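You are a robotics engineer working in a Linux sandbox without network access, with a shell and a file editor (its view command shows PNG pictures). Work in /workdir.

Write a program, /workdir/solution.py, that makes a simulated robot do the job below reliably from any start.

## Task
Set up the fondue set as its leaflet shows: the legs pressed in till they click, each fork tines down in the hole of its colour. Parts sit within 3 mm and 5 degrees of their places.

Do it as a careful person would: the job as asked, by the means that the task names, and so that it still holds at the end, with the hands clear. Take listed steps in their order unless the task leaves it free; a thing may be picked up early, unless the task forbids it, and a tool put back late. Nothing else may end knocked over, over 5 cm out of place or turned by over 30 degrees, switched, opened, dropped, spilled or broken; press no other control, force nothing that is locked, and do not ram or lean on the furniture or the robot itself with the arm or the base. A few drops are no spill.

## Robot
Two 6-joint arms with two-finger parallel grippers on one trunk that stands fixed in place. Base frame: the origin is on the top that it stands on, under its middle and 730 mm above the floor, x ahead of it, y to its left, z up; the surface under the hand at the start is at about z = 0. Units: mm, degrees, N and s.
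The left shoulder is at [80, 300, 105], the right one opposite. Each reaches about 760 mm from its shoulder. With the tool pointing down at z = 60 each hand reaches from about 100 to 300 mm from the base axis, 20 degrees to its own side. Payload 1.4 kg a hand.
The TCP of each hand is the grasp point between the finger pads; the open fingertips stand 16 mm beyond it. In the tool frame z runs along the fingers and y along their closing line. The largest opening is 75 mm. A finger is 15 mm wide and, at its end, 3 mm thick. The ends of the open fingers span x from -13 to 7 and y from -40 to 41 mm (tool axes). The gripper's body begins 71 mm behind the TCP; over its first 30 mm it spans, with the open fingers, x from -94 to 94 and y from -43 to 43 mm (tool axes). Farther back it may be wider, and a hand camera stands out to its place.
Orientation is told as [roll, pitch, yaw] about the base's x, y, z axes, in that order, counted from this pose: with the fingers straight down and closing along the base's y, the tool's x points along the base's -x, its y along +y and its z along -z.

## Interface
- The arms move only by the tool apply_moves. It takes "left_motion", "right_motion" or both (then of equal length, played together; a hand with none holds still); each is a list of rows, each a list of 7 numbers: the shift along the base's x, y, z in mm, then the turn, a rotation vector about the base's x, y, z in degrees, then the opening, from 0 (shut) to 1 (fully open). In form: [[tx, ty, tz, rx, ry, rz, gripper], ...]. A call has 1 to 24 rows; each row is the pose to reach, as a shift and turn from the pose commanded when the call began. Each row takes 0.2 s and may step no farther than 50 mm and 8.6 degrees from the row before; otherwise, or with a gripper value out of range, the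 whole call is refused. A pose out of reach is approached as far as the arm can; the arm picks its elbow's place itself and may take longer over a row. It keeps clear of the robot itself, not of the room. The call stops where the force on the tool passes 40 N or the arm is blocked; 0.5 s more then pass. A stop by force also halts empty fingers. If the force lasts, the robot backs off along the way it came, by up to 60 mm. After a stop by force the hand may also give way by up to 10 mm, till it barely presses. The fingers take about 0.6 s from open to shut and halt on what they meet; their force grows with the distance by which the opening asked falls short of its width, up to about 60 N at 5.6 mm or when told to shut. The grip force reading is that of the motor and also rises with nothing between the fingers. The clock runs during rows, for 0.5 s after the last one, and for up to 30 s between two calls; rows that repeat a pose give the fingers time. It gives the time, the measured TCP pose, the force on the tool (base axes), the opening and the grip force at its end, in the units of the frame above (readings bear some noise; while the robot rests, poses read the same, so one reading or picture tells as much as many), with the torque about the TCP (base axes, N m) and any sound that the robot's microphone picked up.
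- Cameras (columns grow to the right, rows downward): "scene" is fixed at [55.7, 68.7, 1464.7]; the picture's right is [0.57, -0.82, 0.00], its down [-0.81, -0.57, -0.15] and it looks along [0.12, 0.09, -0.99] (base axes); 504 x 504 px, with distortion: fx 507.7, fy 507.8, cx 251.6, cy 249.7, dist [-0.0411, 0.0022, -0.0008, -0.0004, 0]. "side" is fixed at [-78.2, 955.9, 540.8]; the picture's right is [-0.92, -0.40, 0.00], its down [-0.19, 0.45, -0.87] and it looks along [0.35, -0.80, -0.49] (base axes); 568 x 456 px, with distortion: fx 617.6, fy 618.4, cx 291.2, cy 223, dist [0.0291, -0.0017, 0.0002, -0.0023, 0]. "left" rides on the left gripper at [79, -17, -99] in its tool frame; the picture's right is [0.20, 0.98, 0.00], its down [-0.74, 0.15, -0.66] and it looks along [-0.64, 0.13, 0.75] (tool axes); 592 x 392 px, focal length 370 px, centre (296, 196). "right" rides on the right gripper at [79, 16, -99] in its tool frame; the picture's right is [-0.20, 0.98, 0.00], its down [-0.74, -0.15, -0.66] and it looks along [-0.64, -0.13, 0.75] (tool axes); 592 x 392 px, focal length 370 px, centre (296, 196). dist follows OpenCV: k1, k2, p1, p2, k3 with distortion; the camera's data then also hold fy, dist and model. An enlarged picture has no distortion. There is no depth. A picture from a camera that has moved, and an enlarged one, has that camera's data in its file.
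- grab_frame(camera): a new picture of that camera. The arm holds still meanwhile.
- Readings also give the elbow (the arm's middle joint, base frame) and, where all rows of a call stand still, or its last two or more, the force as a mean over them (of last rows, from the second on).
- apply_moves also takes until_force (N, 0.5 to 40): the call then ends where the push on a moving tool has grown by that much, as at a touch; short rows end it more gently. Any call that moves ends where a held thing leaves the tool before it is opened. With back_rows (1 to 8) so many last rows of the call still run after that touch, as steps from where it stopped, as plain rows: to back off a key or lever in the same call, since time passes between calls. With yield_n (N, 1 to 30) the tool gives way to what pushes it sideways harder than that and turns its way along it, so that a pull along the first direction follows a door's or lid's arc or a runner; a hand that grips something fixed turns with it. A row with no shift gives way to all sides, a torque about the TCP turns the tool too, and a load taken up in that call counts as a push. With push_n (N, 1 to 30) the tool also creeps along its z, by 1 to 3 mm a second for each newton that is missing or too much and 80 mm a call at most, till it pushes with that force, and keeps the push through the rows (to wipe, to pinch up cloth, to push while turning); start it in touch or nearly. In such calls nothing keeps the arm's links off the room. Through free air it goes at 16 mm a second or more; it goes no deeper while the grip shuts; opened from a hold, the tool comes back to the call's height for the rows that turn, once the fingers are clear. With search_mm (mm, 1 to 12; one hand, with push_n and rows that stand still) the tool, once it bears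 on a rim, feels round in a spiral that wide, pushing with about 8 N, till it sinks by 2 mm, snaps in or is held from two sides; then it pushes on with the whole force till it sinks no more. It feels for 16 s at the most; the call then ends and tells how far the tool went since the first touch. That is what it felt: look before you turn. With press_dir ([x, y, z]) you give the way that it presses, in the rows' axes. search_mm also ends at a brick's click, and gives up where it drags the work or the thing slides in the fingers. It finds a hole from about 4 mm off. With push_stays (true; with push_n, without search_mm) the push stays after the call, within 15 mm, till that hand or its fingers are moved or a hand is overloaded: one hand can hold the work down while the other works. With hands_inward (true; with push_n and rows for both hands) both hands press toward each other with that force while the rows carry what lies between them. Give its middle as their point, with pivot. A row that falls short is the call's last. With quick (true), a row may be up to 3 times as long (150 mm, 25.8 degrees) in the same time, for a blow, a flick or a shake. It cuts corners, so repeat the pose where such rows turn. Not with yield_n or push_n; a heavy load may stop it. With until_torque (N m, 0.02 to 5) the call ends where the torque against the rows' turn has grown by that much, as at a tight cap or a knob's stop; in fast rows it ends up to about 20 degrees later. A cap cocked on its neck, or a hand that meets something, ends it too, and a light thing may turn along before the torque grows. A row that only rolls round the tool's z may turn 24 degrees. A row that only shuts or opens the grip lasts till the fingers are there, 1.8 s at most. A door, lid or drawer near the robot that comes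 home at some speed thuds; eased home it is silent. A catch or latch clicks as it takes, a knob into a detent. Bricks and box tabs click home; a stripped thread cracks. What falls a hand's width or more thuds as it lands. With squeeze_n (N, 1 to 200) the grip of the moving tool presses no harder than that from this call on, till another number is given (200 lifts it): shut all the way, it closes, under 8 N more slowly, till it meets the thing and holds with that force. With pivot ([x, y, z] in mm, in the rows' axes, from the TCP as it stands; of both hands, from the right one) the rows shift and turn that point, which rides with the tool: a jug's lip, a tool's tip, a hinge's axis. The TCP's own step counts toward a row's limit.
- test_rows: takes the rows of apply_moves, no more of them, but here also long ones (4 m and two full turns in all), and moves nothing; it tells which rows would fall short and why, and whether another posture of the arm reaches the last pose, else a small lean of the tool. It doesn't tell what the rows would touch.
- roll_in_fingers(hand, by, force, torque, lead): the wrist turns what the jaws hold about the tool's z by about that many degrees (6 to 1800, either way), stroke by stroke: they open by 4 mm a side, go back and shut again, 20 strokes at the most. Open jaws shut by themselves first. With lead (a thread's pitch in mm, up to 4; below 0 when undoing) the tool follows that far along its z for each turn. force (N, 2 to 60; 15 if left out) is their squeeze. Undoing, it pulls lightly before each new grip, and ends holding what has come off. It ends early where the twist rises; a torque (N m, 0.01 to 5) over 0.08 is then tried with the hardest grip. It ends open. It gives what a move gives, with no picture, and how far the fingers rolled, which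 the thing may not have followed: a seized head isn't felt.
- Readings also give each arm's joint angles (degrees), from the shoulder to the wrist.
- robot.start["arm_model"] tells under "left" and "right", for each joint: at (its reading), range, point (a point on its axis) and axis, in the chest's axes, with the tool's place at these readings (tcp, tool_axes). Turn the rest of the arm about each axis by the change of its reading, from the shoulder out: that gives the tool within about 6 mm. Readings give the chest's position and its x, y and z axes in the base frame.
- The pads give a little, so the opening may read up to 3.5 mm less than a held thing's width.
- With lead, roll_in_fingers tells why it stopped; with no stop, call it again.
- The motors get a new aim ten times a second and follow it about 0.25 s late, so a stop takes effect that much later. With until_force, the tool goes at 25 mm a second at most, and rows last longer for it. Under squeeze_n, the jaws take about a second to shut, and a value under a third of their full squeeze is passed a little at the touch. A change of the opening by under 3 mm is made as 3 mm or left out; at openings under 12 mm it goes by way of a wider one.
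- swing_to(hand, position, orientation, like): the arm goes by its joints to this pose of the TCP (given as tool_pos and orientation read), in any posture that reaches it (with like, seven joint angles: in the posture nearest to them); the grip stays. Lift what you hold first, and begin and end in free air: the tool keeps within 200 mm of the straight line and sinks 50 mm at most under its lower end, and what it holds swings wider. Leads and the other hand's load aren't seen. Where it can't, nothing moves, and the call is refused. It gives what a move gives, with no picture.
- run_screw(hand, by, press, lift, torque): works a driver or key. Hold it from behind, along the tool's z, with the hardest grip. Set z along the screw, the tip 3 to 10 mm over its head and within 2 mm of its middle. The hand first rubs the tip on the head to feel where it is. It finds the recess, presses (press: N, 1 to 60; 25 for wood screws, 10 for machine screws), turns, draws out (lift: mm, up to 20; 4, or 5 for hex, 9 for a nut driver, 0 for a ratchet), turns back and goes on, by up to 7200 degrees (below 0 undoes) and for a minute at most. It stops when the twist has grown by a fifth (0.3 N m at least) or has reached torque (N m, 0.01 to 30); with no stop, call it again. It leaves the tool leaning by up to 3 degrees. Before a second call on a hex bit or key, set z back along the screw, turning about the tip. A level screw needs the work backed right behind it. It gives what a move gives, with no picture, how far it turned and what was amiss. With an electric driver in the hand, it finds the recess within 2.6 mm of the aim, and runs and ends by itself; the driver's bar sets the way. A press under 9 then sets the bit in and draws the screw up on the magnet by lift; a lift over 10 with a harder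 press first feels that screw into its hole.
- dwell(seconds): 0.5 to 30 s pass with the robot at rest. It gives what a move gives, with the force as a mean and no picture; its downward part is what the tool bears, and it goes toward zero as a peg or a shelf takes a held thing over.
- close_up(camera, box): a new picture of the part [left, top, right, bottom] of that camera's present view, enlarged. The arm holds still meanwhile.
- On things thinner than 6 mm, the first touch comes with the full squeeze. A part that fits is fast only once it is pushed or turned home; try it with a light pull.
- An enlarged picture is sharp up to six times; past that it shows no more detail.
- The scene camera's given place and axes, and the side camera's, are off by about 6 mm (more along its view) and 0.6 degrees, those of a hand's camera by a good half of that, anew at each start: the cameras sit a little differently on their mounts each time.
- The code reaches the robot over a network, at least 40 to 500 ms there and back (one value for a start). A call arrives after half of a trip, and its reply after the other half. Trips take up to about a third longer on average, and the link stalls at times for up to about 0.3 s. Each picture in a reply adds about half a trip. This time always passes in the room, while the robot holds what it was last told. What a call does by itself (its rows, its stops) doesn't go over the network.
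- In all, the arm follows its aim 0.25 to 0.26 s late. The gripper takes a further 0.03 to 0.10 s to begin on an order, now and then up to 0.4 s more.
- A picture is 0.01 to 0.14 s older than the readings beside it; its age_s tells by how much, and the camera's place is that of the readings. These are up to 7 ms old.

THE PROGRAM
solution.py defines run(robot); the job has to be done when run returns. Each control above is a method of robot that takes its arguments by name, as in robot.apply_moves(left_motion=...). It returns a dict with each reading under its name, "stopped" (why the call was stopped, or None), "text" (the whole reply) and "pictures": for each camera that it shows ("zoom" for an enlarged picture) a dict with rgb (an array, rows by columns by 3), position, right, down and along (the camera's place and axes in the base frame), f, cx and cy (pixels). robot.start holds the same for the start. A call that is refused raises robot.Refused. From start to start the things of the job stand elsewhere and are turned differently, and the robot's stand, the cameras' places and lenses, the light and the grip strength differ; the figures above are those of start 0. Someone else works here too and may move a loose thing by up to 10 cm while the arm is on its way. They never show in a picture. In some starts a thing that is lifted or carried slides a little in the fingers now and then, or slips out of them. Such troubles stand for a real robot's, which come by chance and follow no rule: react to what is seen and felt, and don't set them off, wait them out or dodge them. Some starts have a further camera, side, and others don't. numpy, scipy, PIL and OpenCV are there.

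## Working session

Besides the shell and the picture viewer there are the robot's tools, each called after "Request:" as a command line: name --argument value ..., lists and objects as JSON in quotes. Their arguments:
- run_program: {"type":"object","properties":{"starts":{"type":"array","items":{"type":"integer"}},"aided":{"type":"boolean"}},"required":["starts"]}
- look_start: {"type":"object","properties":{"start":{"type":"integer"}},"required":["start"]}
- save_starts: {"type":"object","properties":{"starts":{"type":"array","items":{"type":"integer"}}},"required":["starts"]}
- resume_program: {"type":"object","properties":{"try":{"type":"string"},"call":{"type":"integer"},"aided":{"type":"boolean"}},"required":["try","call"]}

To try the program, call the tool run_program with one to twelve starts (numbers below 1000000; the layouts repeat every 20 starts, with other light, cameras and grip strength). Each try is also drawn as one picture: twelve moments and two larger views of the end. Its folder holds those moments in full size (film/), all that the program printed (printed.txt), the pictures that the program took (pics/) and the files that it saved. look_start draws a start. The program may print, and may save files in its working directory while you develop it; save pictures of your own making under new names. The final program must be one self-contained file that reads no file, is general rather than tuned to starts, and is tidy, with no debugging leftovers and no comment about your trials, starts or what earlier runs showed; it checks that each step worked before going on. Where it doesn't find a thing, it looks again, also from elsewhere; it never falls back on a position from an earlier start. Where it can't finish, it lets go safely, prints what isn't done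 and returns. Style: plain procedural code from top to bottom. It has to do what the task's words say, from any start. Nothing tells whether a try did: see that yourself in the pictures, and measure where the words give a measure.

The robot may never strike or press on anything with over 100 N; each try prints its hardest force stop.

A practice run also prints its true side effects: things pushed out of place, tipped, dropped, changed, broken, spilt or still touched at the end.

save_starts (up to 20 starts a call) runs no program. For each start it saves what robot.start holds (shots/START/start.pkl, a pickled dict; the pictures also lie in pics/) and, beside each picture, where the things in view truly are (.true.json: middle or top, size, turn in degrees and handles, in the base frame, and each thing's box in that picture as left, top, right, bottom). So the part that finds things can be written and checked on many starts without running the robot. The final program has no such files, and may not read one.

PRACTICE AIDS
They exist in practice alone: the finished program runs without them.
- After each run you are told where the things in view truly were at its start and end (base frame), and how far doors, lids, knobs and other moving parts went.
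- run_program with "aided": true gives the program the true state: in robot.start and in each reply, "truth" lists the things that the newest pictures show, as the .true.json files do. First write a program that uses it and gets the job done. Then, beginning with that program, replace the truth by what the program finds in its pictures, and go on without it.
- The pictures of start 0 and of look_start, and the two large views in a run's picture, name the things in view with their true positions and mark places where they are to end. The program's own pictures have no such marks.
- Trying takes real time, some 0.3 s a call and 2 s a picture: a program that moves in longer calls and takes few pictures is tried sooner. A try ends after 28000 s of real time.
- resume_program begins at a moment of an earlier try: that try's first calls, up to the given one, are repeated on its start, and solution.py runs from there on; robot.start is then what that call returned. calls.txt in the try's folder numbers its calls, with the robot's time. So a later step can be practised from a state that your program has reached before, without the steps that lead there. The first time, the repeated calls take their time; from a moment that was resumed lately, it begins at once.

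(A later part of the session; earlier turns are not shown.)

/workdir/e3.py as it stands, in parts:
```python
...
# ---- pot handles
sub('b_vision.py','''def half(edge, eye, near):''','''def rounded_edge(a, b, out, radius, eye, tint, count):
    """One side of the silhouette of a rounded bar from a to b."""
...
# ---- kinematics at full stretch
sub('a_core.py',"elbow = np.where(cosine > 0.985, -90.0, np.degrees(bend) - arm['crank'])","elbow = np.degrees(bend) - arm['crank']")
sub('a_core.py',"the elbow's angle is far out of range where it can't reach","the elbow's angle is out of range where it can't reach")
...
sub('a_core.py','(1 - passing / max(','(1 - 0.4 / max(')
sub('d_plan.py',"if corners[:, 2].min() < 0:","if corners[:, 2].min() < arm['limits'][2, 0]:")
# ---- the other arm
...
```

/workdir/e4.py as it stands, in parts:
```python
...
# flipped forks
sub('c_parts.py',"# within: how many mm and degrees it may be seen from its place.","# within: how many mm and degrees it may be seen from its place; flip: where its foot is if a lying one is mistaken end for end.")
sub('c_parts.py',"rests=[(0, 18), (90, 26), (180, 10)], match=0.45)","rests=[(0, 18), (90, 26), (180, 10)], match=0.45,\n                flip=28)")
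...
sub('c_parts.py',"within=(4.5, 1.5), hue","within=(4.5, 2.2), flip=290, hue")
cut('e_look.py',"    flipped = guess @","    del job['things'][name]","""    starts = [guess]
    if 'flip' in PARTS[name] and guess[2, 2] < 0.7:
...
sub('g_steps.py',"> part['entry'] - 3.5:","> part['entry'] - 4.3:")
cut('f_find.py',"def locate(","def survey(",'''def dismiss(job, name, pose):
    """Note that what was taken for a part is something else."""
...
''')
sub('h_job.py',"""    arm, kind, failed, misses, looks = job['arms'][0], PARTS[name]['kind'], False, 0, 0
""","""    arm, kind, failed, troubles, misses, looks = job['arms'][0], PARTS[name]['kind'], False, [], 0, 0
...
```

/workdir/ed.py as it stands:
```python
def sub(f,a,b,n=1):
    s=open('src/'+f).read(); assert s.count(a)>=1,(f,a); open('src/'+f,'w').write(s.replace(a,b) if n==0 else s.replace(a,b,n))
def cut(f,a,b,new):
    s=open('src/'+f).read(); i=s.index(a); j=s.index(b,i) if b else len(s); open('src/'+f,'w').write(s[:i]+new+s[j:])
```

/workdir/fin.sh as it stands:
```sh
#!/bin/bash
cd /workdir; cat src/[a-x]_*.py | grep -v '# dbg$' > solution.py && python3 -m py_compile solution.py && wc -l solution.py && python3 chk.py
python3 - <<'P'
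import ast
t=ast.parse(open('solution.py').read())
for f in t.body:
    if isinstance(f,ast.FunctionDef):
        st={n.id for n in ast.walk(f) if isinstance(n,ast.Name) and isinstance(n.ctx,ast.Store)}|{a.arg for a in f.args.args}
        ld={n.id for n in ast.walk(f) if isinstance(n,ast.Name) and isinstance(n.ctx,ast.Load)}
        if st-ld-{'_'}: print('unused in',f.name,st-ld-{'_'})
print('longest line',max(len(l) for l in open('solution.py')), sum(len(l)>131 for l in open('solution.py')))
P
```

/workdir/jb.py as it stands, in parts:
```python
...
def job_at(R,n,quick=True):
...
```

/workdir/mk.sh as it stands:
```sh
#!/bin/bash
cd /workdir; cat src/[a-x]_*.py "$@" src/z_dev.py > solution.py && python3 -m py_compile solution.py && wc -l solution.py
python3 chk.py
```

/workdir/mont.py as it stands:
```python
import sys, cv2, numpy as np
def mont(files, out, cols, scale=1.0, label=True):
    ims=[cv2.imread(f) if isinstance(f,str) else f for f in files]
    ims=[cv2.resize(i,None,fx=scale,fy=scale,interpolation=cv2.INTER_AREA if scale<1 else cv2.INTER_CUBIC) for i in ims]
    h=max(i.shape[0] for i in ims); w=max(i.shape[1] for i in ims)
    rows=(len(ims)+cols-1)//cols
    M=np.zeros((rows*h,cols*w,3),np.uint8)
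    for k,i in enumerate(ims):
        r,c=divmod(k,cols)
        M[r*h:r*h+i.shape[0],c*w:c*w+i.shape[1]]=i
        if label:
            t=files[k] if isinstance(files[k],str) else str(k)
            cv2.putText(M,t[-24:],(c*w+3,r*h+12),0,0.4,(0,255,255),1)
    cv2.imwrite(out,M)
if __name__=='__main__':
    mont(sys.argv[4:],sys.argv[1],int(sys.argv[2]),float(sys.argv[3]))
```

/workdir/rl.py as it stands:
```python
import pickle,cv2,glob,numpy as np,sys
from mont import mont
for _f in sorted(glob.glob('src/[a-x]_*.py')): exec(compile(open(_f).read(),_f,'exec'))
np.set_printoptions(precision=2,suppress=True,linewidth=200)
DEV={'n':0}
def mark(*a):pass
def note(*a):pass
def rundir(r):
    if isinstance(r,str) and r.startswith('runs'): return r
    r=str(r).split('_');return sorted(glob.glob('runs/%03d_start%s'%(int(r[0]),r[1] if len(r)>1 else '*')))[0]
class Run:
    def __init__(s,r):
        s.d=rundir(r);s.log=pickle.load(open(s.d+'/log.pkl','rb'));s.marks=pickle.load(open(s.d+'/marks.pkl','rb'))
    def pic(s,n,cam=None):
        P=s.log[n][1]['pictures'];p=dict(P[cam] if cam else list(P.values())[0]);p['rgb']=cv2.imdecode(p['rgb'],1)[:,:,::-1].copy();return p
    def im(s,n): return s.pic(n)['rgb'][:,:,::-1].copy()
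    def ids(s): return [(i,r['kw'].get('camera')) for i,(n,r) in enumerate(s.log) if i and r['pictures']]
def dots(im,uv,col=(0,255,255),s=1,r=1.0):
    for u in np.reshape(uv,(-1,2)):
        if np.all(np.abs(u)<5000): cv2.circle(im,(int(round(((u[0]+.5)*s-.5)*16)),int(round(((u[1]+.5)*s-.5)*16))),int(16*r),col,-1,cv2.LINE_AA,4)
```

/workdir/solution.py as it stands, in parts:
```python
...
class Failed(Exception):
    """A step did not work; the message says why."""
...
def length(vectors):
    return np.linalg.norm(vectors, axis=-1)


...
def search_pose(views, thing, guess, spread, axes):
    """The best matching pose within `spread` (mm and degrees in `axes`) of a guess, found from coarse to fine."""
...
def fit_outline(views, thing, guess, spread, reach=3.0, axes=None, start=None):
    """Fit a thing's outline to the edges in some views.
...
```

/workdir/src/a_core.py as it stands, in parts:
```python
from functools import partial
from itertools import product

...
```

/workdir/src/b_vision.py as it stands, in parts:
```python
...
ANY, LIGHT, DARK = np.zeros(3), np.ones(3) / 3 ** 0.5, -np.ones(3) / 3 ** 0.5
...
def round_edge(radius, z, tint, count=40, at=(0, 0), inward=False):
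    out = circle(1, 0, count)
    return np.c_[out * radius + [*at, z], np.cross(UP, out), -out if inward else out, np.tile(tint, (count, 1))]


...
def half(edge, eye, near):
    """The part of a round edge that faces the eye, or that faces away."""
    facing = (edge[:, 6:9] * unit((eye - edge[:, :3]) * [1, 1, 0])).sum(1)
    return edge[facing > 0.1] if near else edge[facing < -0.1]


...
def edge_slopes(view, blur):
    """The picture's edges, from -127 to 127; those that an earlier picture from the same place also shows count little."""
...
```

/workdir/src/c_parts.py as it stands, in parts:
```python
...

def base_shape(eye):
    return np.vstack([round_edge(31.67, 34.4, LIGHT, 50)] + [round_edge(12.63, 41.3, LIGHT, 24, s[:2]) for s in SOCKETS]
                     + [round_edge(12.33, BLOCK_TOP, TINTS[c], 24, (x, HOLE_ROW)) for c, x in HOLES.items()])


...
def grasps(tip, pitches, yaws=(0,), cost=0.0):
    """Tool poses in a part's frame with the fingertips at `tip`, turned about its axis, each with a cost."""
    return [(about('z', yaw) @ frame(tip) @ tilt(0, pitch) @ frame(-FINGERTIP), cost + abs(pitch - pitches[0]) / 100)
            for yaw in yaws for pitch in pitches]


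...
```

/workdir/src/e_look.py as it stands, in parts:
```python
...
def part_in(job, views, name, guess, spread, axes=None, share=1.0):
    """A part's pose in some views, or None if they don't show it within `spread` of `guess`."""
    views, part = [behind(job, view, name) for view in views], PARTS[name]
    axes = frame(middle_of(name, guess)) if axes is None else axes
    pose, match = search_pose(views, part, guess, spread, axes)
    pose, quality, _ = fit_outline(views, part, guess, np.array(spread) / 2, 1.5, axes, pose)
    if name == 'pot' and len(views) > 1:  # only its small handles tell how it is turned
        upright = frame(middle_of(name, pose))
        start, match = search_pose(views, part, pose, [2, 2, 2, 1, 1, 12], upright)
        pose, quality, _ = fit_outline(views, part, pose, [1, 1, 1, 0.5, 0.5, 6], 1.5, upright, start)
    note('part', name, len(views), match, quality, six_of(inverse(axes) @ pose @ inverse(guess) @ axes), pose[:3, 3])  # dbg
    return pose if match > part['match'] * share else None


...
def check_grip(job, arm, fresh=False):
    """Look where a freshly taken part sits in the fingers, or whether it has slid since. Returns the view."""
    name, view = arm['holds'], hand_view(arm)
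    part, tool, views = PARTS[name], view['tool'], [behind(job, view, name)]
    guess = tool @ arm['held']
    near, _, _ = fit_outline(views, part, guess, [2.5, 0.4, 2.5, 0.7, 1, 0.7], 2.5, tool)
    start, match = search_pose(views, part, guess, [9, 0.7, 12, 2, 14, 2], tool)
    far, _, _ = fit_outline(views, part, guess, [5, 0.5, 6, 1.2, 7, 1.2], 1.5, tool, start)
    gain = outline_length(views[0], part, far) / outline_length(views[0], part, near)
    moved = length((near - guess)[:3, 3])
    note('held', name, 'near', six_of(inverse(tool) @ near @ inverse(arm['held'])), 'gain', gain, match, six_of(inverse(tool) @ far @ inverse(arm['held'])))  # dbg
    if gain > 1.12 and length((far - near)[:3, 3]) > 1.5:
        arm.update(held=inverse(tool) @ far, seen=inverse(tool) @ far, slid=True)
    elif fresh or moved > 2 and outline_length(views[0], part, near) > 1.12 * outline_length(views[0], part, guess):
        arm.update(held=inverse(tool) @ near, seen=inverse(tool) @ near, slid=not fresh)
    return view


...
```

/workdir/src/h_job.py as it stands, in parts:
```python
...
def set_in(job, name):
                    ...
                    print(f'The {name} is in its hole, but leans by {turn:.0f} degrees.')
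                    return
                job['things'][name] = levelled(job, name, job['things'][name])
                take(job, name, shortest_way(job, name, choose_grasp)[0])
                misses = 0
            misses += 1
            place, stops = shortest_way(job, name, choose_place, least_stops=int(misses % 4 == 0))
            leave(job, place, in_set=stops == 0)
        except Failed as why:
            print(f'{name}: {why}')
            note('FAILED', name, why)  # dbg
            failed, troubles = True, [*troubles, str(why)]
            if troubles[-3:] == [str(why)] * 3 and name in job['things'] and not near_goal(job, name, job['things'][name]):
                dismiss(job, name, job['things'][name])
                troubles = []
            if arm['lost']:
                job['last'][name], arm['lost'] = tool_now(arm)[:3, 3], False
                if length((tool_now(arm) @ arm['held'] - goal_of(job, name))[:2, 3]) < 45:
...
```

```bash
cd /workdir && python3 - <<'E'
from ed import *
sub('e_look.py',"    pose, quality, _ = fit_outline(views, part, guess, np.array(spread) / 2, 1.5, axes, pose)","    pose = fit_outline(views, part, guess, np.array(spread) / 2, 1.5, axes, pose)[0]")
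sub('e_look.py',"        pose, quality, _ = fit_outline(views, part, pose, [1, 1, 1, 0.5, 0.5, 6], 1.5, upright, start)","        pose = fit_outline(views, part, pose, [1, 1, 1, 0.5, 0.5, 6], 1.5, upright, start)[0]")
sub('e_look.py',"len(views), match, quality, six_of","len(views), match, six_of")
sub('e_look.py',"    near, _, _ = fit_outline(views, part, guess, [2.5, 0.4, 2.5, 0.7, 1, 0.7], 2.5, tool)","    near = fit_outline(views, part, guess, [2.5, 0.4, 2.5, 0.7, 1, 0.7], 2.5, tool)[0]")
sub('e_look.py',"    start, match = search_pose(views, part, guess, [9, 0.7, 12, 2, 14, 2], tool)","    start = search_pose(views, part, guess, [9, 0.7, 12, 2, 14, 2], tool)[0]")
sub('e_look.py',"    far, _, _ = fit_outline(views, part, guess, [5, 0.5, 6, 1.2, 7, 1.2], 1.5, tool, start)","    far = fit_outline(views, part, guess, [5, 0.5, 6, 1.2, 7, 1.2], 1.5, tool, start)[0]")
sub('e_look.py',"'gain', gain, match, six_of","'gain', gain, six_of")
sub('c_parts.py',"def base_shape(eye):","def base_shape(_eye):")
sub('a_core.py',"from functools import partial\n",'''"""Set up the fondue set as its leaflet shows: cup, tin, lid, three legs, ring, pot and four forks.

The scene camera finds the base and the parts by their outlines, and both arms are calibrated on the base with their
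own cameras. The nearer arm then takes one part after the other; the other arm watches where a second view is needed.
Each part is looked at before it is taken, in the fingers and in its place, and is set anew if it isn't right.
Poses are 4 x 4 matrices, in mm, in the frame of the base as the scene camera sees it.
"""
from functools import partial
''')
sub('a_core.py',"in the frame of the base as the scene camera sees it.","in the robot's base frame as the scene camera sees it.")
sub('h_job.py',"""    except Failed as why:
        print(f'Stopped""","""    except (Failed, robot.Refused) as why:
        print(f'Stopped""")
sub('h_job.py',"""    except Failed as why:
        print(f"The hands""","""    except (Failed, robot.Refused) as why:
        print(f"The hands""")
E
sed -i "s/st-ld-{'_'}/st-ld-{'_','_eye'}/g" fin.sh; ./fin.sh; awk 'length>130' solution.py | cut -c1-140
```

```text
1708 solution.py
unused: ['run']
longest line 136 6
            slopes *= np.clip(size(slopes - edge_slopes(view['earlier'], blur) / np.float32(127)) / (size(slopes) + 0.1) * 1.5, 0.4, 1)
    return np.vstack([round_edge(54.1, 12, ANY, 60), round_edge(43.85, 12, ANY, 60), half(round_edge(54.1, 0, ANY, 40), eye, True)])
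    return [grasp for pitch in pitches for sign in (1, -1) for grasp in grasps([sign * beyond, 0, height], [sign * pitch], cost=1.5)]
    return [(pose, size, radius + margin, hollow, low - margin, high + margin) for pose, size, radius, hollow, low, high in solids]
        yield start + (goal - start) * np.sort(random.uniform(size=(2, 6)), 0) + random.normal(0, spread, 6) * [1, 1, 1, 1, 0.5, 0]
    sees = (np.abs(local[..., :2] / local[..., 2:] - [0, -0.22]) < [0.65, 0.22]).all(-1) & (length(local) < 430) & (local[..., 2] > 0)
```

```bash
cd /workdir && python3 - <<'E'
from ed import *
sub('b_vision.py',"""            slopes *= np.clip(size(slopes - edge_slopes(view['earlier'], blur) / np.float32(127)) / (size(slopes) + 0.1) * 1.5, 0.4, 1)
""","""            change = slopes - edge_slopes(view['earlier'], blur) / np.float32(127)
            slopes *= np.clip(size(change) / (size(slopes) + 0.1) * 1.5, 0.4, 1)
""")
sub('c_parts.py',"round_edge(43.85, 12, ANY, 60), half(round_edge","round_edge(43.85, 12, ANY, 60),\n                      half(round_edge")
sub('c_parts.py',"for sign in (1, -1) for grasp in grasps([sign * beyond","for sign in (1, -1)\n            for grasp in grasps([sign * beyond")
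sub('d_plan.py',"low - margin, high + margin) for pose","low - margin, high + margin)\n            for pose")
sub('d_plan.py',"""        yield start + (goal - start) * np.sort(random.uniform(size=(2, 6)), 0) + random.normal(0, spread, 6) * [1, 1, 1, 1, 0.5, 0]
""","""        shares = np.sort(random.uniform(size=(2, 6)), 0)
        yield start + (goal - start) * shares + random.normal(0, spread, 6) * [1, 1, 1, 1, 0.5, 0]
""")
sub('f_find.py',""".all(-1) & (length(local) < 430) & (local[..., 2] > 0)
""",""".all(-1)
    sees &= (length(local) < 430) & (local[..., 2] > 0)
""")
E
./fin.sh; cp solution.py final_v1.py; md5sum solution.py
```

```text
1714 solution.py
unused: ['run']
longest line 131 0
1c7456846a4c5d0c3898405053e5fdae  solution.py
```

Request:
run_program --starts '[124,126,131,133,135,139]'

```text
start 124: the program ran to its end; ended at 1375 s after 723 calls; force stops 0; side effects: none; picture: runs/030_start124/film.png
truly, at the start (base frame, mm): burner cup middle [213.0, 187.0, 24.0], turned 11.0 degrees; fuel tin middle [92.0, 120.0, 15.0], turned -127.0 degrees; burner lid middle [244.0, 304.0, 25.0], turned 79.0 degrees; pot ring middle [425.0, 45.0, 16.0], turned -90.0 degrees; fondue pot middle [306.0, 531.0, 41.0], turned 58.0 degrees; fondue fork middle [261.0, 31.0, 27.0], turned -90.0 degrees; fondue fork middle [261.0, 115.0, 27.0], turned -90.0 degrees; fondue fork middle [261.0, -11.0, 27.0], turned -90.0 degrees; fondue fork middle [261.0, 73.0, 27.0], turned -90.0 degrees; stand leg middle [185.0, 580.0, 60.0], turned -90.0 degrees; stand leg middle [185.0, 530.0, 60.0], turned -90.0 degrees; stand leg middle [185.0, 480.0, 60.0], turned -90.0 degrees; fondue base middle [384.0, 290.0, 45.0], turned -90.0 degrees;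 grey work board middle [320.0, 290.0, 16.0], turned -90.0 degrees; teal t-shirt middle [338.0, -161.0, 32.0], its own corners (two of the hem, then the upper outer ends) [[259.0, -165.0, 1.0], [331.0, -157.0, 1.0], [387.0, -259.0, 1.0], [283.0, -84.0, 1.0]], the middle of its top edge [422.0, -183.0, 5.0], 20% lying open; fondue set leaflet middle [595.0, 290.0, 133.0], turned -90.0 degrees
truly, at the end (base frame, mm): burner cup middle [380.0, 315.0, 42.0], turned 46.0 degrees; fuel tin middle [381.0, 314.0, 47.0], turned -123.0 degrees; burner lid middle [381.0, 315.0, 64.0], turned 75.0 degrees; pot ring middle [380.0, 315.0, 116.0], turned -52.0 degrees; fondue pot middle [381.0, 316.0, 146.0], turned 90.0 degrees; fondue fork middle [436.0, 199.0, 121.0], turned 86.0 degrees; fondue fork middle [401.0, 199.0, 121.0], turned 87.0 degrees; fondue fork middle [364.0, 197.0, 121.0], turned 91.0 degrees; fondue fork middle [329.0, 199.0, 121.0], turned 87.0 degrees; stand leg middle [351.0, 265.0, 76.0], turned -161.0 degrees; stand leg middle [351.0, 365.0, 76.0], turned -137.0 degrees; stand leg middle [438.0, 315.0, 76.0], turned -138.0 degrees; grey work board middle [320.0, 290.0, 16.0], turned -90.0 degrees; fondue base middle [384.0, 290.0, 45.0], turned -90.0 degrees; teal t-shirt middle [338.0, -161.0, 32.0], its own corners (two of the hem, then the upper outer ends) [[259.0, -165.0, 1.0], [331.0, -157.0, 1.0], [387.0, -259.0, 1.0], [283.0, -84.0, 1.0]], the middle of its top edge [422.0, -183.0, 5.0], 20% lying open; fondue set leaflet middle [595.0, 290.0, 133.0], turned -90.0 degrees
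The fondue set is set up.

start 126: the program ran to its end; ended at 1360 s after 695 calls; force stops 0; side effects: none; picture: runs/030_start126/film.png
truly, at the start (base frame, mm): burner cup middle [285.0, 364.0, 24.0], turned 33.0 degrees; fuel tin middle [177.0, 161.0, 15.0], turned 54.0 degrees; burner lid middle [278.0, 265.0, 25.0], turned 146.0 degrees; pot ring middle [475.0, -5.0, 16.0], turned -90.0 degrees; fondue pot middle [415.0, 465.0, 41.0], turned 0.0 degrees; fondue fork middle [311.0, -19.0, 27.0], turned -90.0 degrees; fondue fork middle [311.0, 65.0, 27.0], turned -90.0 degrees; fondue fork middle [311.0, -61.0, 27.0], turned -90.0 degrees; fondue fork middle [311.0, 23.0, 27.0], turned -90.0 degrees; stand leg middle [235.0, 530.0, 60.0], turned -90.0 degrees; stand leg middle [235.0, 480.0, 60.0], turned -90.0 degrees; stand leg middle [235.0, 430.0, 60.0], turned -90.0 degrees; fondue base middle [434.0, 240.0, 45.0], turned -90.0 degrees; teal t-shirt middle [388.0, -211.0, 32.0], its own corners (two of the hem, then the upper outer ends) [[309.0, -215.0, 1.0], [381.0, -207.0, 1.0], [437.0, -309.0, 1.0], [333.0, -134.0, 1.0]], the middle of its top edge [472.0, -233.0, 5.0], 20% lying open; grey work board middle [370.0, 240.0, 16.0], turned -90.0 degrees; fondue set leaflet middle [645.0, 240.0, 133.0], turned -90.0 degrees
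truly, at the end (base frame, mm): burner cup middle [430.0, 264.0, 42.0], turned 8.0 degrees; fuel tin middle [430.0, 264.0, 47.0], turned 95.0 degrees; burner lid middle [430.0, 264.0, 64.0], turned 145.0 degrees; pot ring middle [431.0, 266.0, 116.0], turned -64.0 degrees; fondue pot middle [430.0, 265.0, 146.0], turned -89.0 degrees; fondue fork middle [486.0, 149.0, 121.0], turned 90.0 degrees; fondue fork middle [451.0, 149.0, 121.0], turned 93.0 degrees; fondue fork middle [415.0, 148.0, 121.0], turned 84.0 degrees; fondue fork middle [378.0, 149.0, 121.0], turned 92.0 degrees; stand leg middle [401.0, 315.0, 76.0], turned -147.0 degrees; stand leg middle [401.0, 215.0, 76.0], turned -143.0 degrees; stand leg middle [488.0, 265.0, 76.0], turned -141.0 degrees; grey work board middle [370.0, 240.0, 16.0], turned -90.0 degrees; teal t-shirt middle [388.0, -211.0, 32.0], its own corners (two of the hem, then the upper outer ends) [[309.0, -215.0, 1.0], [381.0, -207.0, 1.0], [437.0, -309.0, 1.0], [333.0, -134.0, 1.0]], the middle of its top edge [472.0, -233.0, 5.0], 20% lying open; fondue base middle [434.0, 240.0, 45.0], turned -90.0 degrees; fondue set leaflet middle [645.0, 240.0, 133.0], turned -90.0 degrees
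The fondue set is set up.

start 131: the program ran to its end; ended at 1249 s after 754 calls; force stops 0; side effects: none; picture: runs/030_start131/film.png
truly, at the start (base frame, mm): burner cup middle [296.0, -36.0, 24.0], turned -169.0 degrees; fuel tin middle [157.0, -262.0, 15.0], turned -141.0 degrees; burner lid middle [300.0, -129.0, 25.0], turned 101.0 degrees; pot ring middle [514.0, -444.0, 16.0], turned 85.0 degrees; fondue pot middle [346.0, 127.0, 41.0], turned -9.0 degrees; fondue fork middle [311.0, -419.0, 27.0], turned -90.0 degrees; fondue fork middle [311.0, -335.0, 27.0], turned -90.0 degrees; fondue fork middle [311.0, -461.0, 27.0], turned -90.0 degrees; fondue fork middle [311.0, -377.0, 27.0], turned -90.0 degrees; stand leg middle [235.0, 130.0, 60.0], turned -90.0 degrees; stand leg middle [235.0, 80.0, 60.0], turned -90.0 degrees; stand leg middle [235.0, 30.0, 60.0], turned -90.0 degrees; red napkin middle [365.0, 348.0, 17.0], its own corners [[344.0, 452.0, 1.0], [272.0, 335.0, 5.0], [356.0, 204.0, 26.0], [467.0, 404.0, 1.0]], 35% lying open; fondue base middle [434.0, -160.0, 45.0], turned -90.0 degrees; grey work board middle [370.0, -160.0, 16.0], turned -90.0 degrees; lid middle [665.0, 260.0, 167.0], turned -90.0 degrees
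truly, at the end (base frame, mm): burner cup middle [431.0, -135.0, 42.0], turned 176.0 degrees; fuel tin middle [431.0, -135.0, 47.0], turned -175.0 degrees; burner lid middle [431.0, -135.0, 64.0], turned 90.0 degrees; pot ring middle [430.0, -136.0, 116.0], turned 103.0 degrees; fondue pot middle [431.0, -137.0, 146.0], turned -89.0 degrees; fondue fork middle [486.0, -253.0, 121.0], turned 90.0 degrees; fondue fork middle [450.0, -252.0, 121.0], turned 91.0 degrees; fondue fork middle [414.0, -253.0, 121.0], turned 90.0 degrees; fondue fork middle [378.0, -253.0, 121.0], turned 87.0 degrees; stand leg middle [401.0, -185.0, 76.0], turned -141.0 degrees; stand leg middle [401.0, -85.0, 76.0], turned -123.0 degrees; stand leg middle [488.0, -135.0, 76.0], turned -134.0 degrees; red napkin middle [365.0, 348.0, 17.0], its own corners [[344.0, 452.0, 1.0], [272.0, 335.0, 5.0], [356.0, 204.0, 26.0], [467.0, 404.0, 1.0]], 35% lying open; grey work board middle [370.0, -160.0, 16.0], turned -90.0 degrees; fondue base middle [434.0, -160.0, 45.0], turned -90.0 degrees; teal t-shirt middle [388.0, -611.0, 32.0], its own corners (two of the hem, then the upper outer ends) [[309.0, -615.0, 1.0], [381.0, -607.0, 1.0], [437.0, -709.0, 1.0], [333.0, -534.0, 1.0]], the middle of its top edge [472.0, -633.0, 5.0], 20% lying open
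The fondue set is set up.

start 133: the program ran to its end; ended at 1371 s after 793 calls; force stops 0; side effects: none; picture: runs/030_start133/film.png
truly, at the start (base frame, mm): burner cup middle [283.0, 273.0, 24.0], turned 85.0 degrees; fuel tin middle [159.0, 128.0, 15.0], turned -11.0 degrees; burner lid middle [258.0, 163.0, 25.0], turned 61.0 degrees; pot ring middle [475.0, -5.0, 16.0], turned -90.0 degrees; fondue pot middle [395.0, 503.0, 41.0], turned 75.0 degrees; fondue fork middle [311.0, -19.0, 27.0], turned -90.0 degrees; fondue fork middle [311.0, 65.0, 27.0], turned -90.0 degrees; fondue fork middle [311.0, -61.0, 27.0], turned -90.0 degrees; fondue fork middle [311.0, 23.0, 27.0], turned -90.0 degrees; stand leg middle [235.0, 530.0, 60.0], turned -90.0 degrees; stand leg middle [235.0, 480.0, 60.0], turned -90.0 degrees; stand leg middle [235.0, 430.0, 60.0], turned -90.0 degrees; teal t-shirt middle [388.0, -211.0, 32.0], its own corners (two of the hem, then the upper outer ends) [[309.0, -215.0, 1.0], [381.0, -207.0, 1.0], [437.0, -309.0, 1.0], [333.0, -134.0, 1.0]], the middle of its top edge [472.0, -233.0, 5.0], 20% lying open; fondue base middle [434.0, 240.0, 45.0], turned -90.0 degrees; grey work board middle [370.0, 240.0, 16.0], turned -90.0 degrees; fondue set leaflet middle [645.0, 240.0, 133.0], turned -90.0 degrees
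truly, at the end (base frame, mm): burner cup middle [430.0, 265.0, 42.0], turned 79.0 degrees; fuel tin middle [431.0, 264.0, 47.0], turned 38.0 degrees; burner lid middle [430.0, 265.0, 64.0], turned 88.0 degrees; pot ring middle [430.0, 265.0, 116.0], turned -56.0 degrees; fondue pot middle [430.0, 265.0, 146.0], turned 90.0 degrees; fondue fork middle [487.0, 149.0, 121.0], turned 88.0 degrees; fondue fork middle [450.0, 148.0, 121.0], turned 90.0 degrees; fondue fork middle [414.0, 149.0, 121.0], turned 87.0 degrees; fondue fork middle [378.0, 148.0, 121.0], turned 92.0 degrees; stand leg middle [401.0, 215.0, 76.0], turned -146.0 degrees; stand leg middle [401.0, 315.0, 76.0], turned -135.0 degrees; stand leg middle [488.0, 265.0, 76.0], turned -122.0 degrees; teal t-shirt middle [388.0, -211.0, 32.0], its own corners (two of the hem, then the upper outer ends) [[309.0, -215.0, 1.0], [381.0, -207.0, 1.0], [437.0, -309.0, 1.0], [333.0, -134.0, 1.0]], the middle of its top edge [472.0, -233.0, 5.0], 20% lying open; grey work board middle [370.0, 240.0, 16.0], turned -90.0 degrees; fondue base middle [434.0, 240.0, 45.0], turned -90.0 degrees; fondue set leaflet middle [645.0, 240.0, 133.0], turned -90.0 degrees
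ring: the ring slipped out of the fingers
The fondue set is set up.

start 135: the program ran to its end; ended at 1642 s after 849 calls; force stops 0; side effects: none; picture: runs/030_start135/film.png
truly, at the start (base frame, mm): burner cup middle [228.0, 415.0, 24.0], turned 135.0 degrees; fuel tin middle [220.0, 295.0, 25.0], turned -90.0 degrees; burner lid middle [147.0, 200.0, 23.0], turned 59.0 degrees; pot ring middle [425.0, 45.0, 16.0], turned -90.0 degrees; fondue pot middle [393.0, 534.0, 41.0], turned 14.0 degrees; fondue fork middle [261.0, 31.0, 27.0], turned -90.0 degrees; fondue fork middle [261.0, 115.0, 27.0], turned -90.0 degrees; fondue fork middle [261.0, -11.0, 27.0], turned -90.0 degrees; fondue fork middle [261.0, 73.0, 27.0], turned -90.0 degrees; stand leg middle [185.0, 580.0, 60.0], turned -90.0 degrees; stand leg middle [185.0, 530.0, 60.0], turned -90.0 degrees; stand leg middle [185.0, 480.0, 60.0], turned -90.0 degrees; fondue base middle [384.0, 290.0, 45.0], turned -90.0 degrees; grey work board middle [320.0, 290.0, 16.0], turned -90.0 degrees; teal t-shirt middle [338.0, -161.0, 32.0], its own corners (two of the hem, then the upper outer ends) [[259.0, -165.0, 1.0], [331.0, -157.0, 1.0], [387.0, -259.0, 1.0], [283.0, -84.0, 1.0]], the middle of its top edge [422.0, -183.0, 5.0], 20% lying open; fondue set leaflet middle [595.0, 290.0, 133.0], turned -90.0 degrees
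truly, at the end (base frame, mm): burner cup middle [380.0, 315.0, 42.0], turned 113.0 degrees; fuel tin middle [380.0, 316.0, 47.0], turned -35.0 degrees; burner lid middle [380.0, 316.0, 64.0], turned 84.0 degrees; pot ring middle [379.0, 316.0, 116.0], turned -47.0 degrees; fondue pot middle [380.0, 315.0, 146.0], turned -89.0 degrees; fondue fork middle [436.0, 199.0, 121.0], turned 87.0 degrees; fondue fork middle [400.0, 198.0, 121.0], turned 93.0 degrees; fondue fork middle [364.0, 198.0, 121.0], turned 91.0 degrees; fondue fork middle [328.0, 197.0, 121.0], turned 91.0 degrees; stand leg middle [351.0, 265.0, 76.0], turned -172.0 degrees; stand leg middle [438.0, 315.0, 76.0], turned -146.0 degrees; grey work board middle [320.0, 290.0, 16.0], turned -90.0 degrees; fondue base middle [384.0, 290.0, 45.0], turned -90.0 degrees; teal t-shirt middle [338.0, -161.0, 32.0], its own corners (two of the hem, then the upper outer ends) [[259.0, -165.0, 1.0], [331.0, -157.0, 1.0], [387.0, -259.0, 1.0], [283.0, -84.0, 1.0]], the middle of its top edge [422.0, -183.0, 5.0], 20% lying open; fondue set leaflet middle [595.0, 290.0, 133.0], turned -90.0 degrees; lid middle [615.0, -280.0, 167.0], turned -90.0 degrees
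tin: the fingers didn't shut on the tin
tin: the fingers didn't shut on the tin
tin: the fingers didn't shut on the tin
tin: the fingers didn't shut on the tin
The fondue set is set up.

start 139: the program ran to its end; ended at 1463 s after 852 calls; force stops 0; side effects: none; picture: runs/030_start139/film.png
truly, at the start (base frame, mm): burner cup middle [270.0, 285.0, 24.0], turned -90.0 degrees; fuel tin middle [266.0, 178.0, 25.0], turned 85.0 degrees; burner lid middle [179.0, 97.0, 20.0], turned 16.0 degrees; pot ring middle [495.0, -98.0, 16.0], turned -87.0 degrees; fondue pot middle [381.0, 431.0, 41.0], turned 77.0 degrees; fondue fork middle [311.0, -69.0, 27.0], turned -90.0 degrees; fondue fork middle [311.0, 15.0, 27.0], turned -90.0 degrees; fondue fork middle [311.0, -111.0, 27.0], turned -90.0 degrees; fondue fork middle [311.0, -27.0, 27.0], turned -90.0 degrees; stand leg middle [235.0, 480.0, 60.0], turned -90.0 degrees; stand leg middle [235.0, 430.0, 60.0], turned -90.0 degrees; stand leg middle [235.0, 380.0, 60.0], turned -90.0 degrees; teal t-shirt middle [388.0, -261.0, 32.0], its own corners (two of the hem, then the upper outer ends) [[309.0, -265.0, 1.0], [381.0, -257.0, 1.0], [437.0, -359.0, 1.0], [333.0, -184.0, 1.0]], the middle of its top edge [472.0, -283.0, 5.0], 20% lying open; grey work board middle [370.0, 190.0, 16.0], turned -90.0 degrees; fondue base middle [434.0, 190.0, 45.0], turned -90.0 degrees; fondue set leaflet middle [645.0, 190.0, 133.0], turned -90.0 degrees
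truly, at the end (base frame, mm): burner cup middle [431.0, 215.0, 42.0], turned -104.0 degrees; fuel tin middle [431.0, 215.0, 47.0], turned 92.0 degrees; burner lid middle [432.0, 214.0, 64.0], turned 70.0 degrees; pot ring middle [431.0, 216.0, 116.0], turned -68.0 degrees; fondue pot middle [430.0, 217.0, 146.0], turned 93.0 degrees; fondue fork middle [486.0, 99.0, 121.0], turned 91.0 degrees; fondue fork middle [450.0, 99.0, 121.0], turned 93.0 degrees; fondue fork middle [415.0, 99.0, 121.0], turned 87.0 degrees; fondue fork middle [379.0, 99.0, 121.0], turned 92.0 degrees; stand leg middle [401.0, 265.0, 76.0], turned -140.0 degrees; stand leg middle [488.0, 215.0, 76.0], turned -142.0 degrees; stand leg middle [401.0, 165.0, 76.0], turned -138.0 degrees; teal t-shirt middle [388.0, -261.0, 32.0], its own corners (two of the hem, then the upper outer ends) [[309.0, -265.0, 1.0], [381.0, -257.0, 1.0], [437.0, -359.0, 1.0], [333.0, -184.0, 1.0]], the middle of its top edge [472.0, -283.0, 5.0], 20% lying open; grey work board middle [370.0, 190.0, 16.0], turned -90.0 degrees; fondue base middle [434.0, 190.0, 45.0], turned -90.0 degrees; fondue set leaflet middle [645.0, 190.0, 133.0], turned -90.0 degrees
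tin: the tin is no longer where it was
tin: the tin slipped out of the fingers
green fork: the arm was stopped on its way
The fondue set is set up.
```

View /workdir/runs/030_start135/film.png

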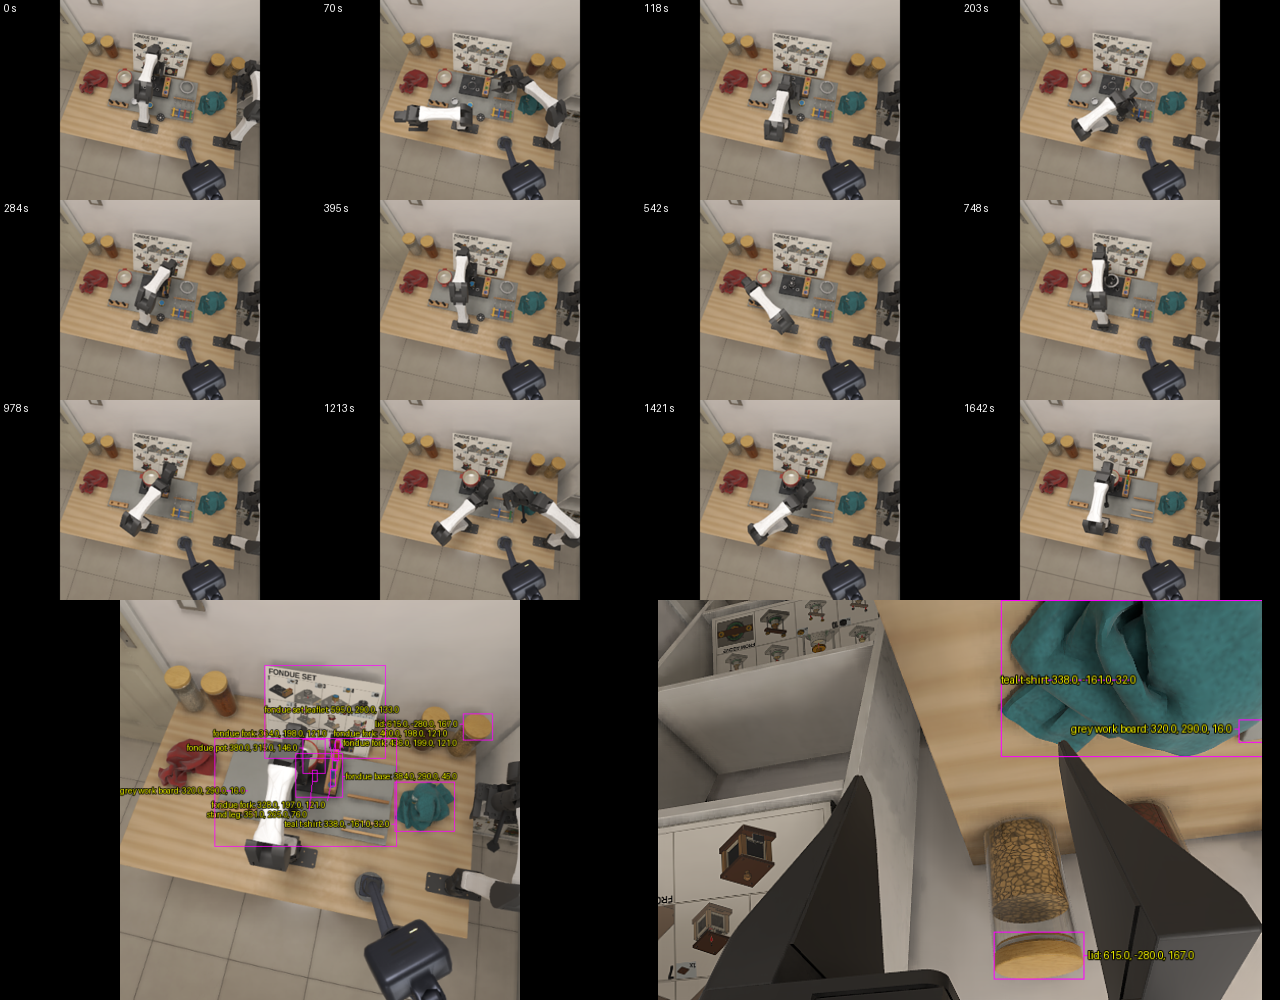

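```bash
cd /workdir && ls runs/030_start135/film; ls runs/030_start135/pics | grep png | sed -n 22,75p | tr '\n' ' '; cat runs/030_start135/printed.txt | head -20
```

```text
00_0s.png
01_70s.png
02_118s.png
03_203s.png
04_284s.png
05_395s.png
06_542s.png
07_748s.png
08_978s.png
09_1213s.png
10_1421s.png
11_1642s.png
058_left.png 064_left.png 067_left.png 071_left.png 074_left.png 078_left.png 082_left.png 085_left.png 089_left.png 092_left.png 096_left.png 101_left.png 104_left.png 108_left.png 113_left.png 117_left.png 120_left.png 123_right.png 127_right.png 138_left.png 142_left.png 145_left.png 148_left.png 152_left.png 155_left.png 160_left.png 164_left.png 167_left.png 177_left.png 180_left.png 183_left.png 187_left.png 194_left.png 198_left.png 201_left.png 204_left.png 213_left.png 216_left.png 220_left.png 223_left.png 231_left.png 235_left.png 238_left.png 241_left.png 250_left.png 253_left.png 256_left.png 260_left.png 263_left.png 266_left.png 271_left.png 274_left.png 278_left.png 287_left.png tin: the fingers didn't shut on the tin
tin: the fingers didn't shut on the tin
tin: the fingers didn't shut on the tin
tin: the fingers didn't shut on the tin
The fondue set is set up.
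```

```bash
cd /workdir && cat > pm.py <<'E'
# pm.py RUN_START cols scale from to [cam]: the program's own pictures of a run
import sys,glob,cv2,numpy as np,os
r,s=sys.argv[1].split('_');d='runs/%03d_start%s/pics/'%(int(r),s);cols,sc,a,b=int(sys.argv[2]),float(sys.argv[3]),int(sys.argv[4]),int(sys.argv[5])
fs=sorted((int(os.path.basename(f).split('_')[0]),f) for f in glob.glob(d+'*.png'));ims=[]
for n,f in fs:
    if a<=n<=b and (len(sys.argv)<7 or sys.argv[6] in f):
        im=cv2.resize(cv2.imread(f),(int(592*sc),int(392*sc)),interpolation=cv2.INTER_AREA);cv2.putText(im,os.path.basename(f)[:-4],(3,14),0,0.5,(0,255,255),1);ims.append(im)
ims+=[ims[0]*0]*(-len(ims)%cols)
cv2.imwrite('v/a.png',np.vstack([np.hstack(ims[i:i+cols]) for i in range(0,len(ims),cols)]))
E
python3 pm.py 30_135 5 0.6 138 241
```

```text
(no output)
```

View /workdir/v/a.png

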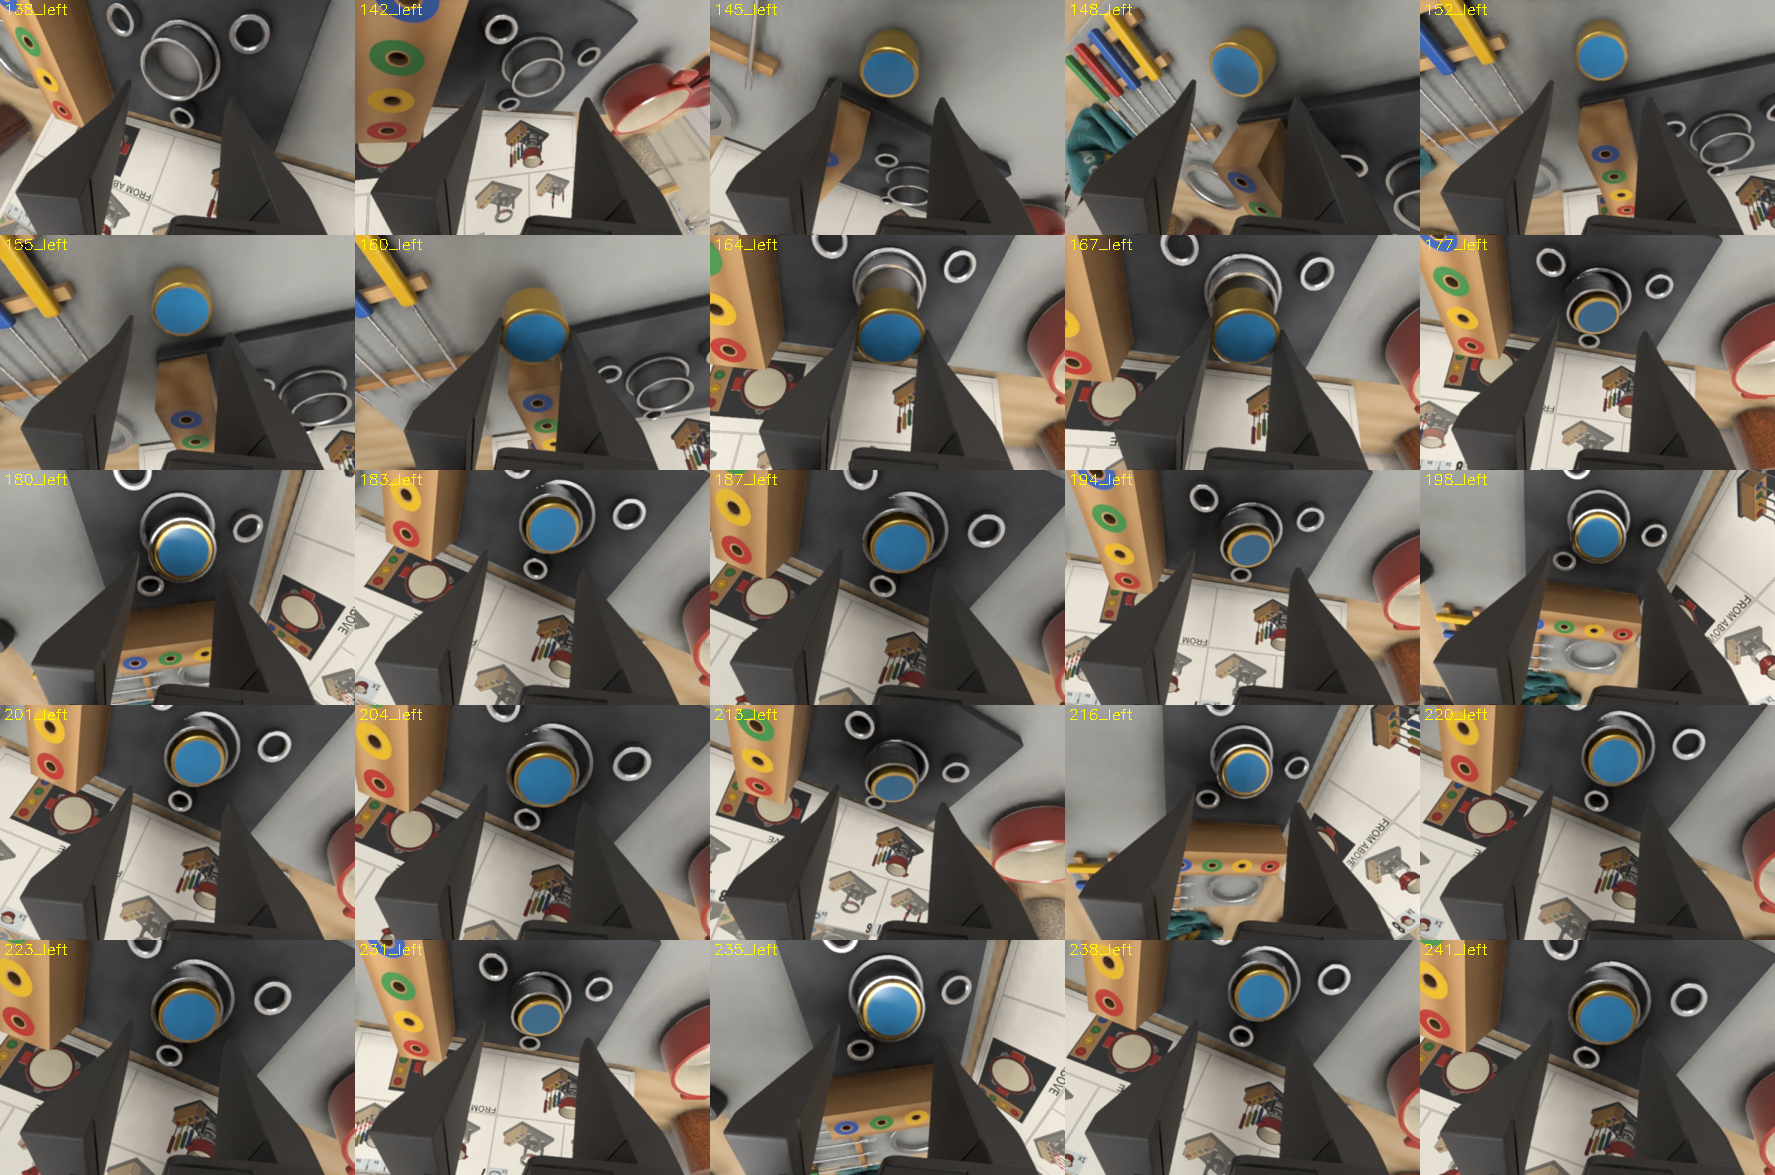

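```bash
cd /workdir && ./mk.sh && cat > stop_hook.txt <<'E'

_set_in = set_in
def set_in(job, name):
    if name == STOP: raise Failed('dev stop')
    _set_in(job, name)
E
(cat stop_hook.txt; echo "STOP = 'leg 1'") >> solution.py
```

```text
1787 solution.py
unused: []
```

Request:
run_program --starts '[135]' --aided true

```text
start 135: the program ran to its end; ended at 375 s after 179 calls; force stops 0; side effects: none; picture: runs/031_start135/film.png
truly, at the start (base frame, mm): burner cup middle [228.0, 415.0, 24.0], turned 135.0 degrees; fuel tin middle [220.0, 295.0, 25.0], turned -90.0 degrees; burner lid middle [147.0, 200.0, 23.0], turned 59.0 degrees; pot ring middle [425.0, 45.0, 16.0], turned -90.0 degrees; fondue pot middle [393.0, 534.0, 41.0], turned 14.0 degrees; fondue fork middle [261.0, 31.0, 27.0], turned -90.0 degrees; fondue fork middle [261.0, 115.0, 27.0], turned -90.0 degrees; fondue fork middle [261.0, -11.0, 27.0], turned -90.0 degrees; fondue fork middle [261.0, 73.0, 27.0], turned -90.0 degrees; stand leg middle [185.0, 580.0, 60.0], turned -90.0 degrees; stand leg middle [185.0, 530.0, 60.0], turned -90.0 degrees; stand leg middle [185.0, 480.0, 60.0], turned -90.0 degrees; fondue base middle [384.0, 290.0, 45.0], turned -90.0 degrees; grey work board middle [320.0, 290.0, 16.0], turned -90.0 degrees; teal t-shirt middle [338.0, -161.0, 32.0], its own corners (two of the hem, then the upper outer ends) [[259.0, -165.0, 1.0], [331.0, -157.0, 1.0], [387.0, -259.0, 1.0], [283.0, -84.0, 1.0]], the middle of its top edge [422.0, -183.0, 5.0], 20% lying open; fondue set leaflet middle [595.0, 290.0, 133.0], turned -90.0 degrees
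truly, at the end (base frame, mm): burner cup middle [380.0, 314.0, 42.0], turned 99.0 degrees; fuel tin middle [381.0, 313.0, 47.0], turned -88.0 degrees; burner lid middle [381.0, 314.0, 64.0], turned 84.0 degrees; pot ring middle [425.0, 45.0, 16.0], turned -90.0 degrees; fondue pot middle [393.0, 534.0, 41.0], turned 14.0 degrees; fondue fork middle [261.0, 31.0, 27.0], turned -90.0 degrees; fondue fork middle [261.0, 115.0, 27.0], turned -90.0 degrees; fondue fork middle [261.0, -11.0, 27.0], turned -90.0 degrees; fondue fork middle [261.0, 73.0, 27.0], turned -90.0 degrees; stand leg middle [185.0, 580.0, 60.0], turned -90.0 degrees; stand leg middle [185.0, 530.0, 60.0], turned -90.0 degrees; stand leg middle [185.0, 480.0, 60.0], turned -90.0 degrees; grey work board middle [320.0, 290.0, 16.0], turned -90.0 degrees; fondue base middle [384.0, 290.0, 45.0], turned -90.0 degrees; teal t-shirt middle [338.0, -161.0, 32.0], its own corners (two of the hem, then the upper outer ends) [[259.0, -165.0, 1.0], [331.0, -157.0, 1.0], [387.0, -259.0, 1.0], [283.0, -84.0, 1.0]], the middle of its top edge [422.0, -183.0, 5.0], 20% lying open; fondue set leaflet middle [595.0, 290.0, 133.0], turned -90.0 degrees
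ok cup 104 247.9; ok tin 142 308.4; ok lid 178 368.7; Stopped: dev stop. Not done: leg 1, leg 2, leg 3, ring, pot, red fork, yellow fork, green fork, blue fork.
```

```bash
cd /workdir && python3 - <<'E'
from jb import *
import json,re,jb
R=Run('31_135');job=job_at(R,130);arm=job['arms'][0]
import rl
def load(n):
    p=json.load(open('runs/030_start135/pics/%03d_left.json'%n));p['rgb']=cv2.imread('runs/030_start135/pics/%03d_left.png'%n)[:,:,::-1].copy();return p
print({k:v for k,v in load(177).items() if k!='rgb'})
E
grep -h "in place? tin" runs/0{19,20,21,29,31}_*/notes.txt | sed 's/  */ /g; s/\[ /[/g' | python3 -c "
import sys,re,numpy as np
A=np.array([[float(x) for x in re.findall(r'-?\d+\.\d*',l)] for l in sys.stdin]);A=A[np.linalg.norm(A[:,:3],axis=1)<8]
np.set_printoptions(precision=2,suppress=True);print(len(A),A.mean(0),A.std(0));print(np.sort(np.linalg.norm(A[:,:3],axis=1)));print(np.sort(np.linalg.norm(A[:,3:5],axis=1)))"
```

```text
leads cup 0.5 0.77[224. 407.  28.]0 0.37[150. 190.  18.]0 0.34[141. 190.  18.]0
leads tin 0.5 0.24[196.  82.  30.]0 0.23[196.  49.  30.]0 0.16[211.  80.  30.]0
leads lid 0.5 0.78[145. 192.  15.]0 0.25[149. 207.  15.]0 0.21[227. 406.  25.]0
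leads leg 1 0.5 0.52[409. 162.  62.]0 0.52[418. 163.  62.]0 0.52[358. 163.  62.]0
leads leg 2 0.5 0.52[358. 163.  62.]0 0.52[323. 162.  62.]0 0.51[388. 163.  62.]0
leads leg 3 0.5 0.54[515. 141.  52.]0 0.52[323. 162.  62.]0 0.51[387. 162.  62.]0
leads ring 0.5 0.80[423.  37.  22.]0 0.45[412.  36.  22.]0 0.43[416.  46.  22.]0
leads pot 0.5 0.87[388. 526.  70.]0 0.10[395. 518.  70.]0 0.09[402.  47.  70.]0
leads red fork 0.5 0.75[209.  23.  27.]89 0.60[218.  23.  27.]89 0.49[192.  22.  27.]89
leads yellow fork 0.5 0.63[209. 107.  27.]89 0.52[217. 107.  27.]89 0.44[196. 107.  27.]89
leads green fork 0.5 0.59[209. -20.  27.]89 0.53[218. -20.  27.]89 0.44[192. -20.  27.]89
leads blue fork 0.5 0.71[209.  65.  27.]89 0.58[217.  64.  27.]89 0.56[199.  64.  27.]89
{'position': [253.3, 293.1, 227.2], 'right': [-0.1957, 0.9806, -0.0076], 'down': [0.6552, 0.1365, 0.743], 'along': [0.7296, 0.1404, -0.6693], 'f': 369.6, 'cx': 296.0, 'cy': 196.0, 'age_s': 0.077}
29 [ 0.21  0.32 -0.12 -0.43  0.15  1.27] [ 0.8   1.    0.67 42.47  0.46 19.3 ]
[0.27 0.51 0.51 0.53 0.55 0.65 0.67 0.68 0.69 0.71 0.73 0.73 0.81 0.88
 0.89 0.95 1.   1.02 1.05 1.1  1.27 1.29 1.5  2.08 2.08 2.33 2.7  2.98
 4.25]
[  0.09   0.12   0.19   0.22   0.24   0.26   0.28   0.29   0.3    0.31
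   0.32   0.33   0.34   0.37   0.4    0.4    0.43   0.43   0.45   0.45
   0.52   0.53   0.55   0.57   0.59   0.72   0.76 155.53 167.72]
```

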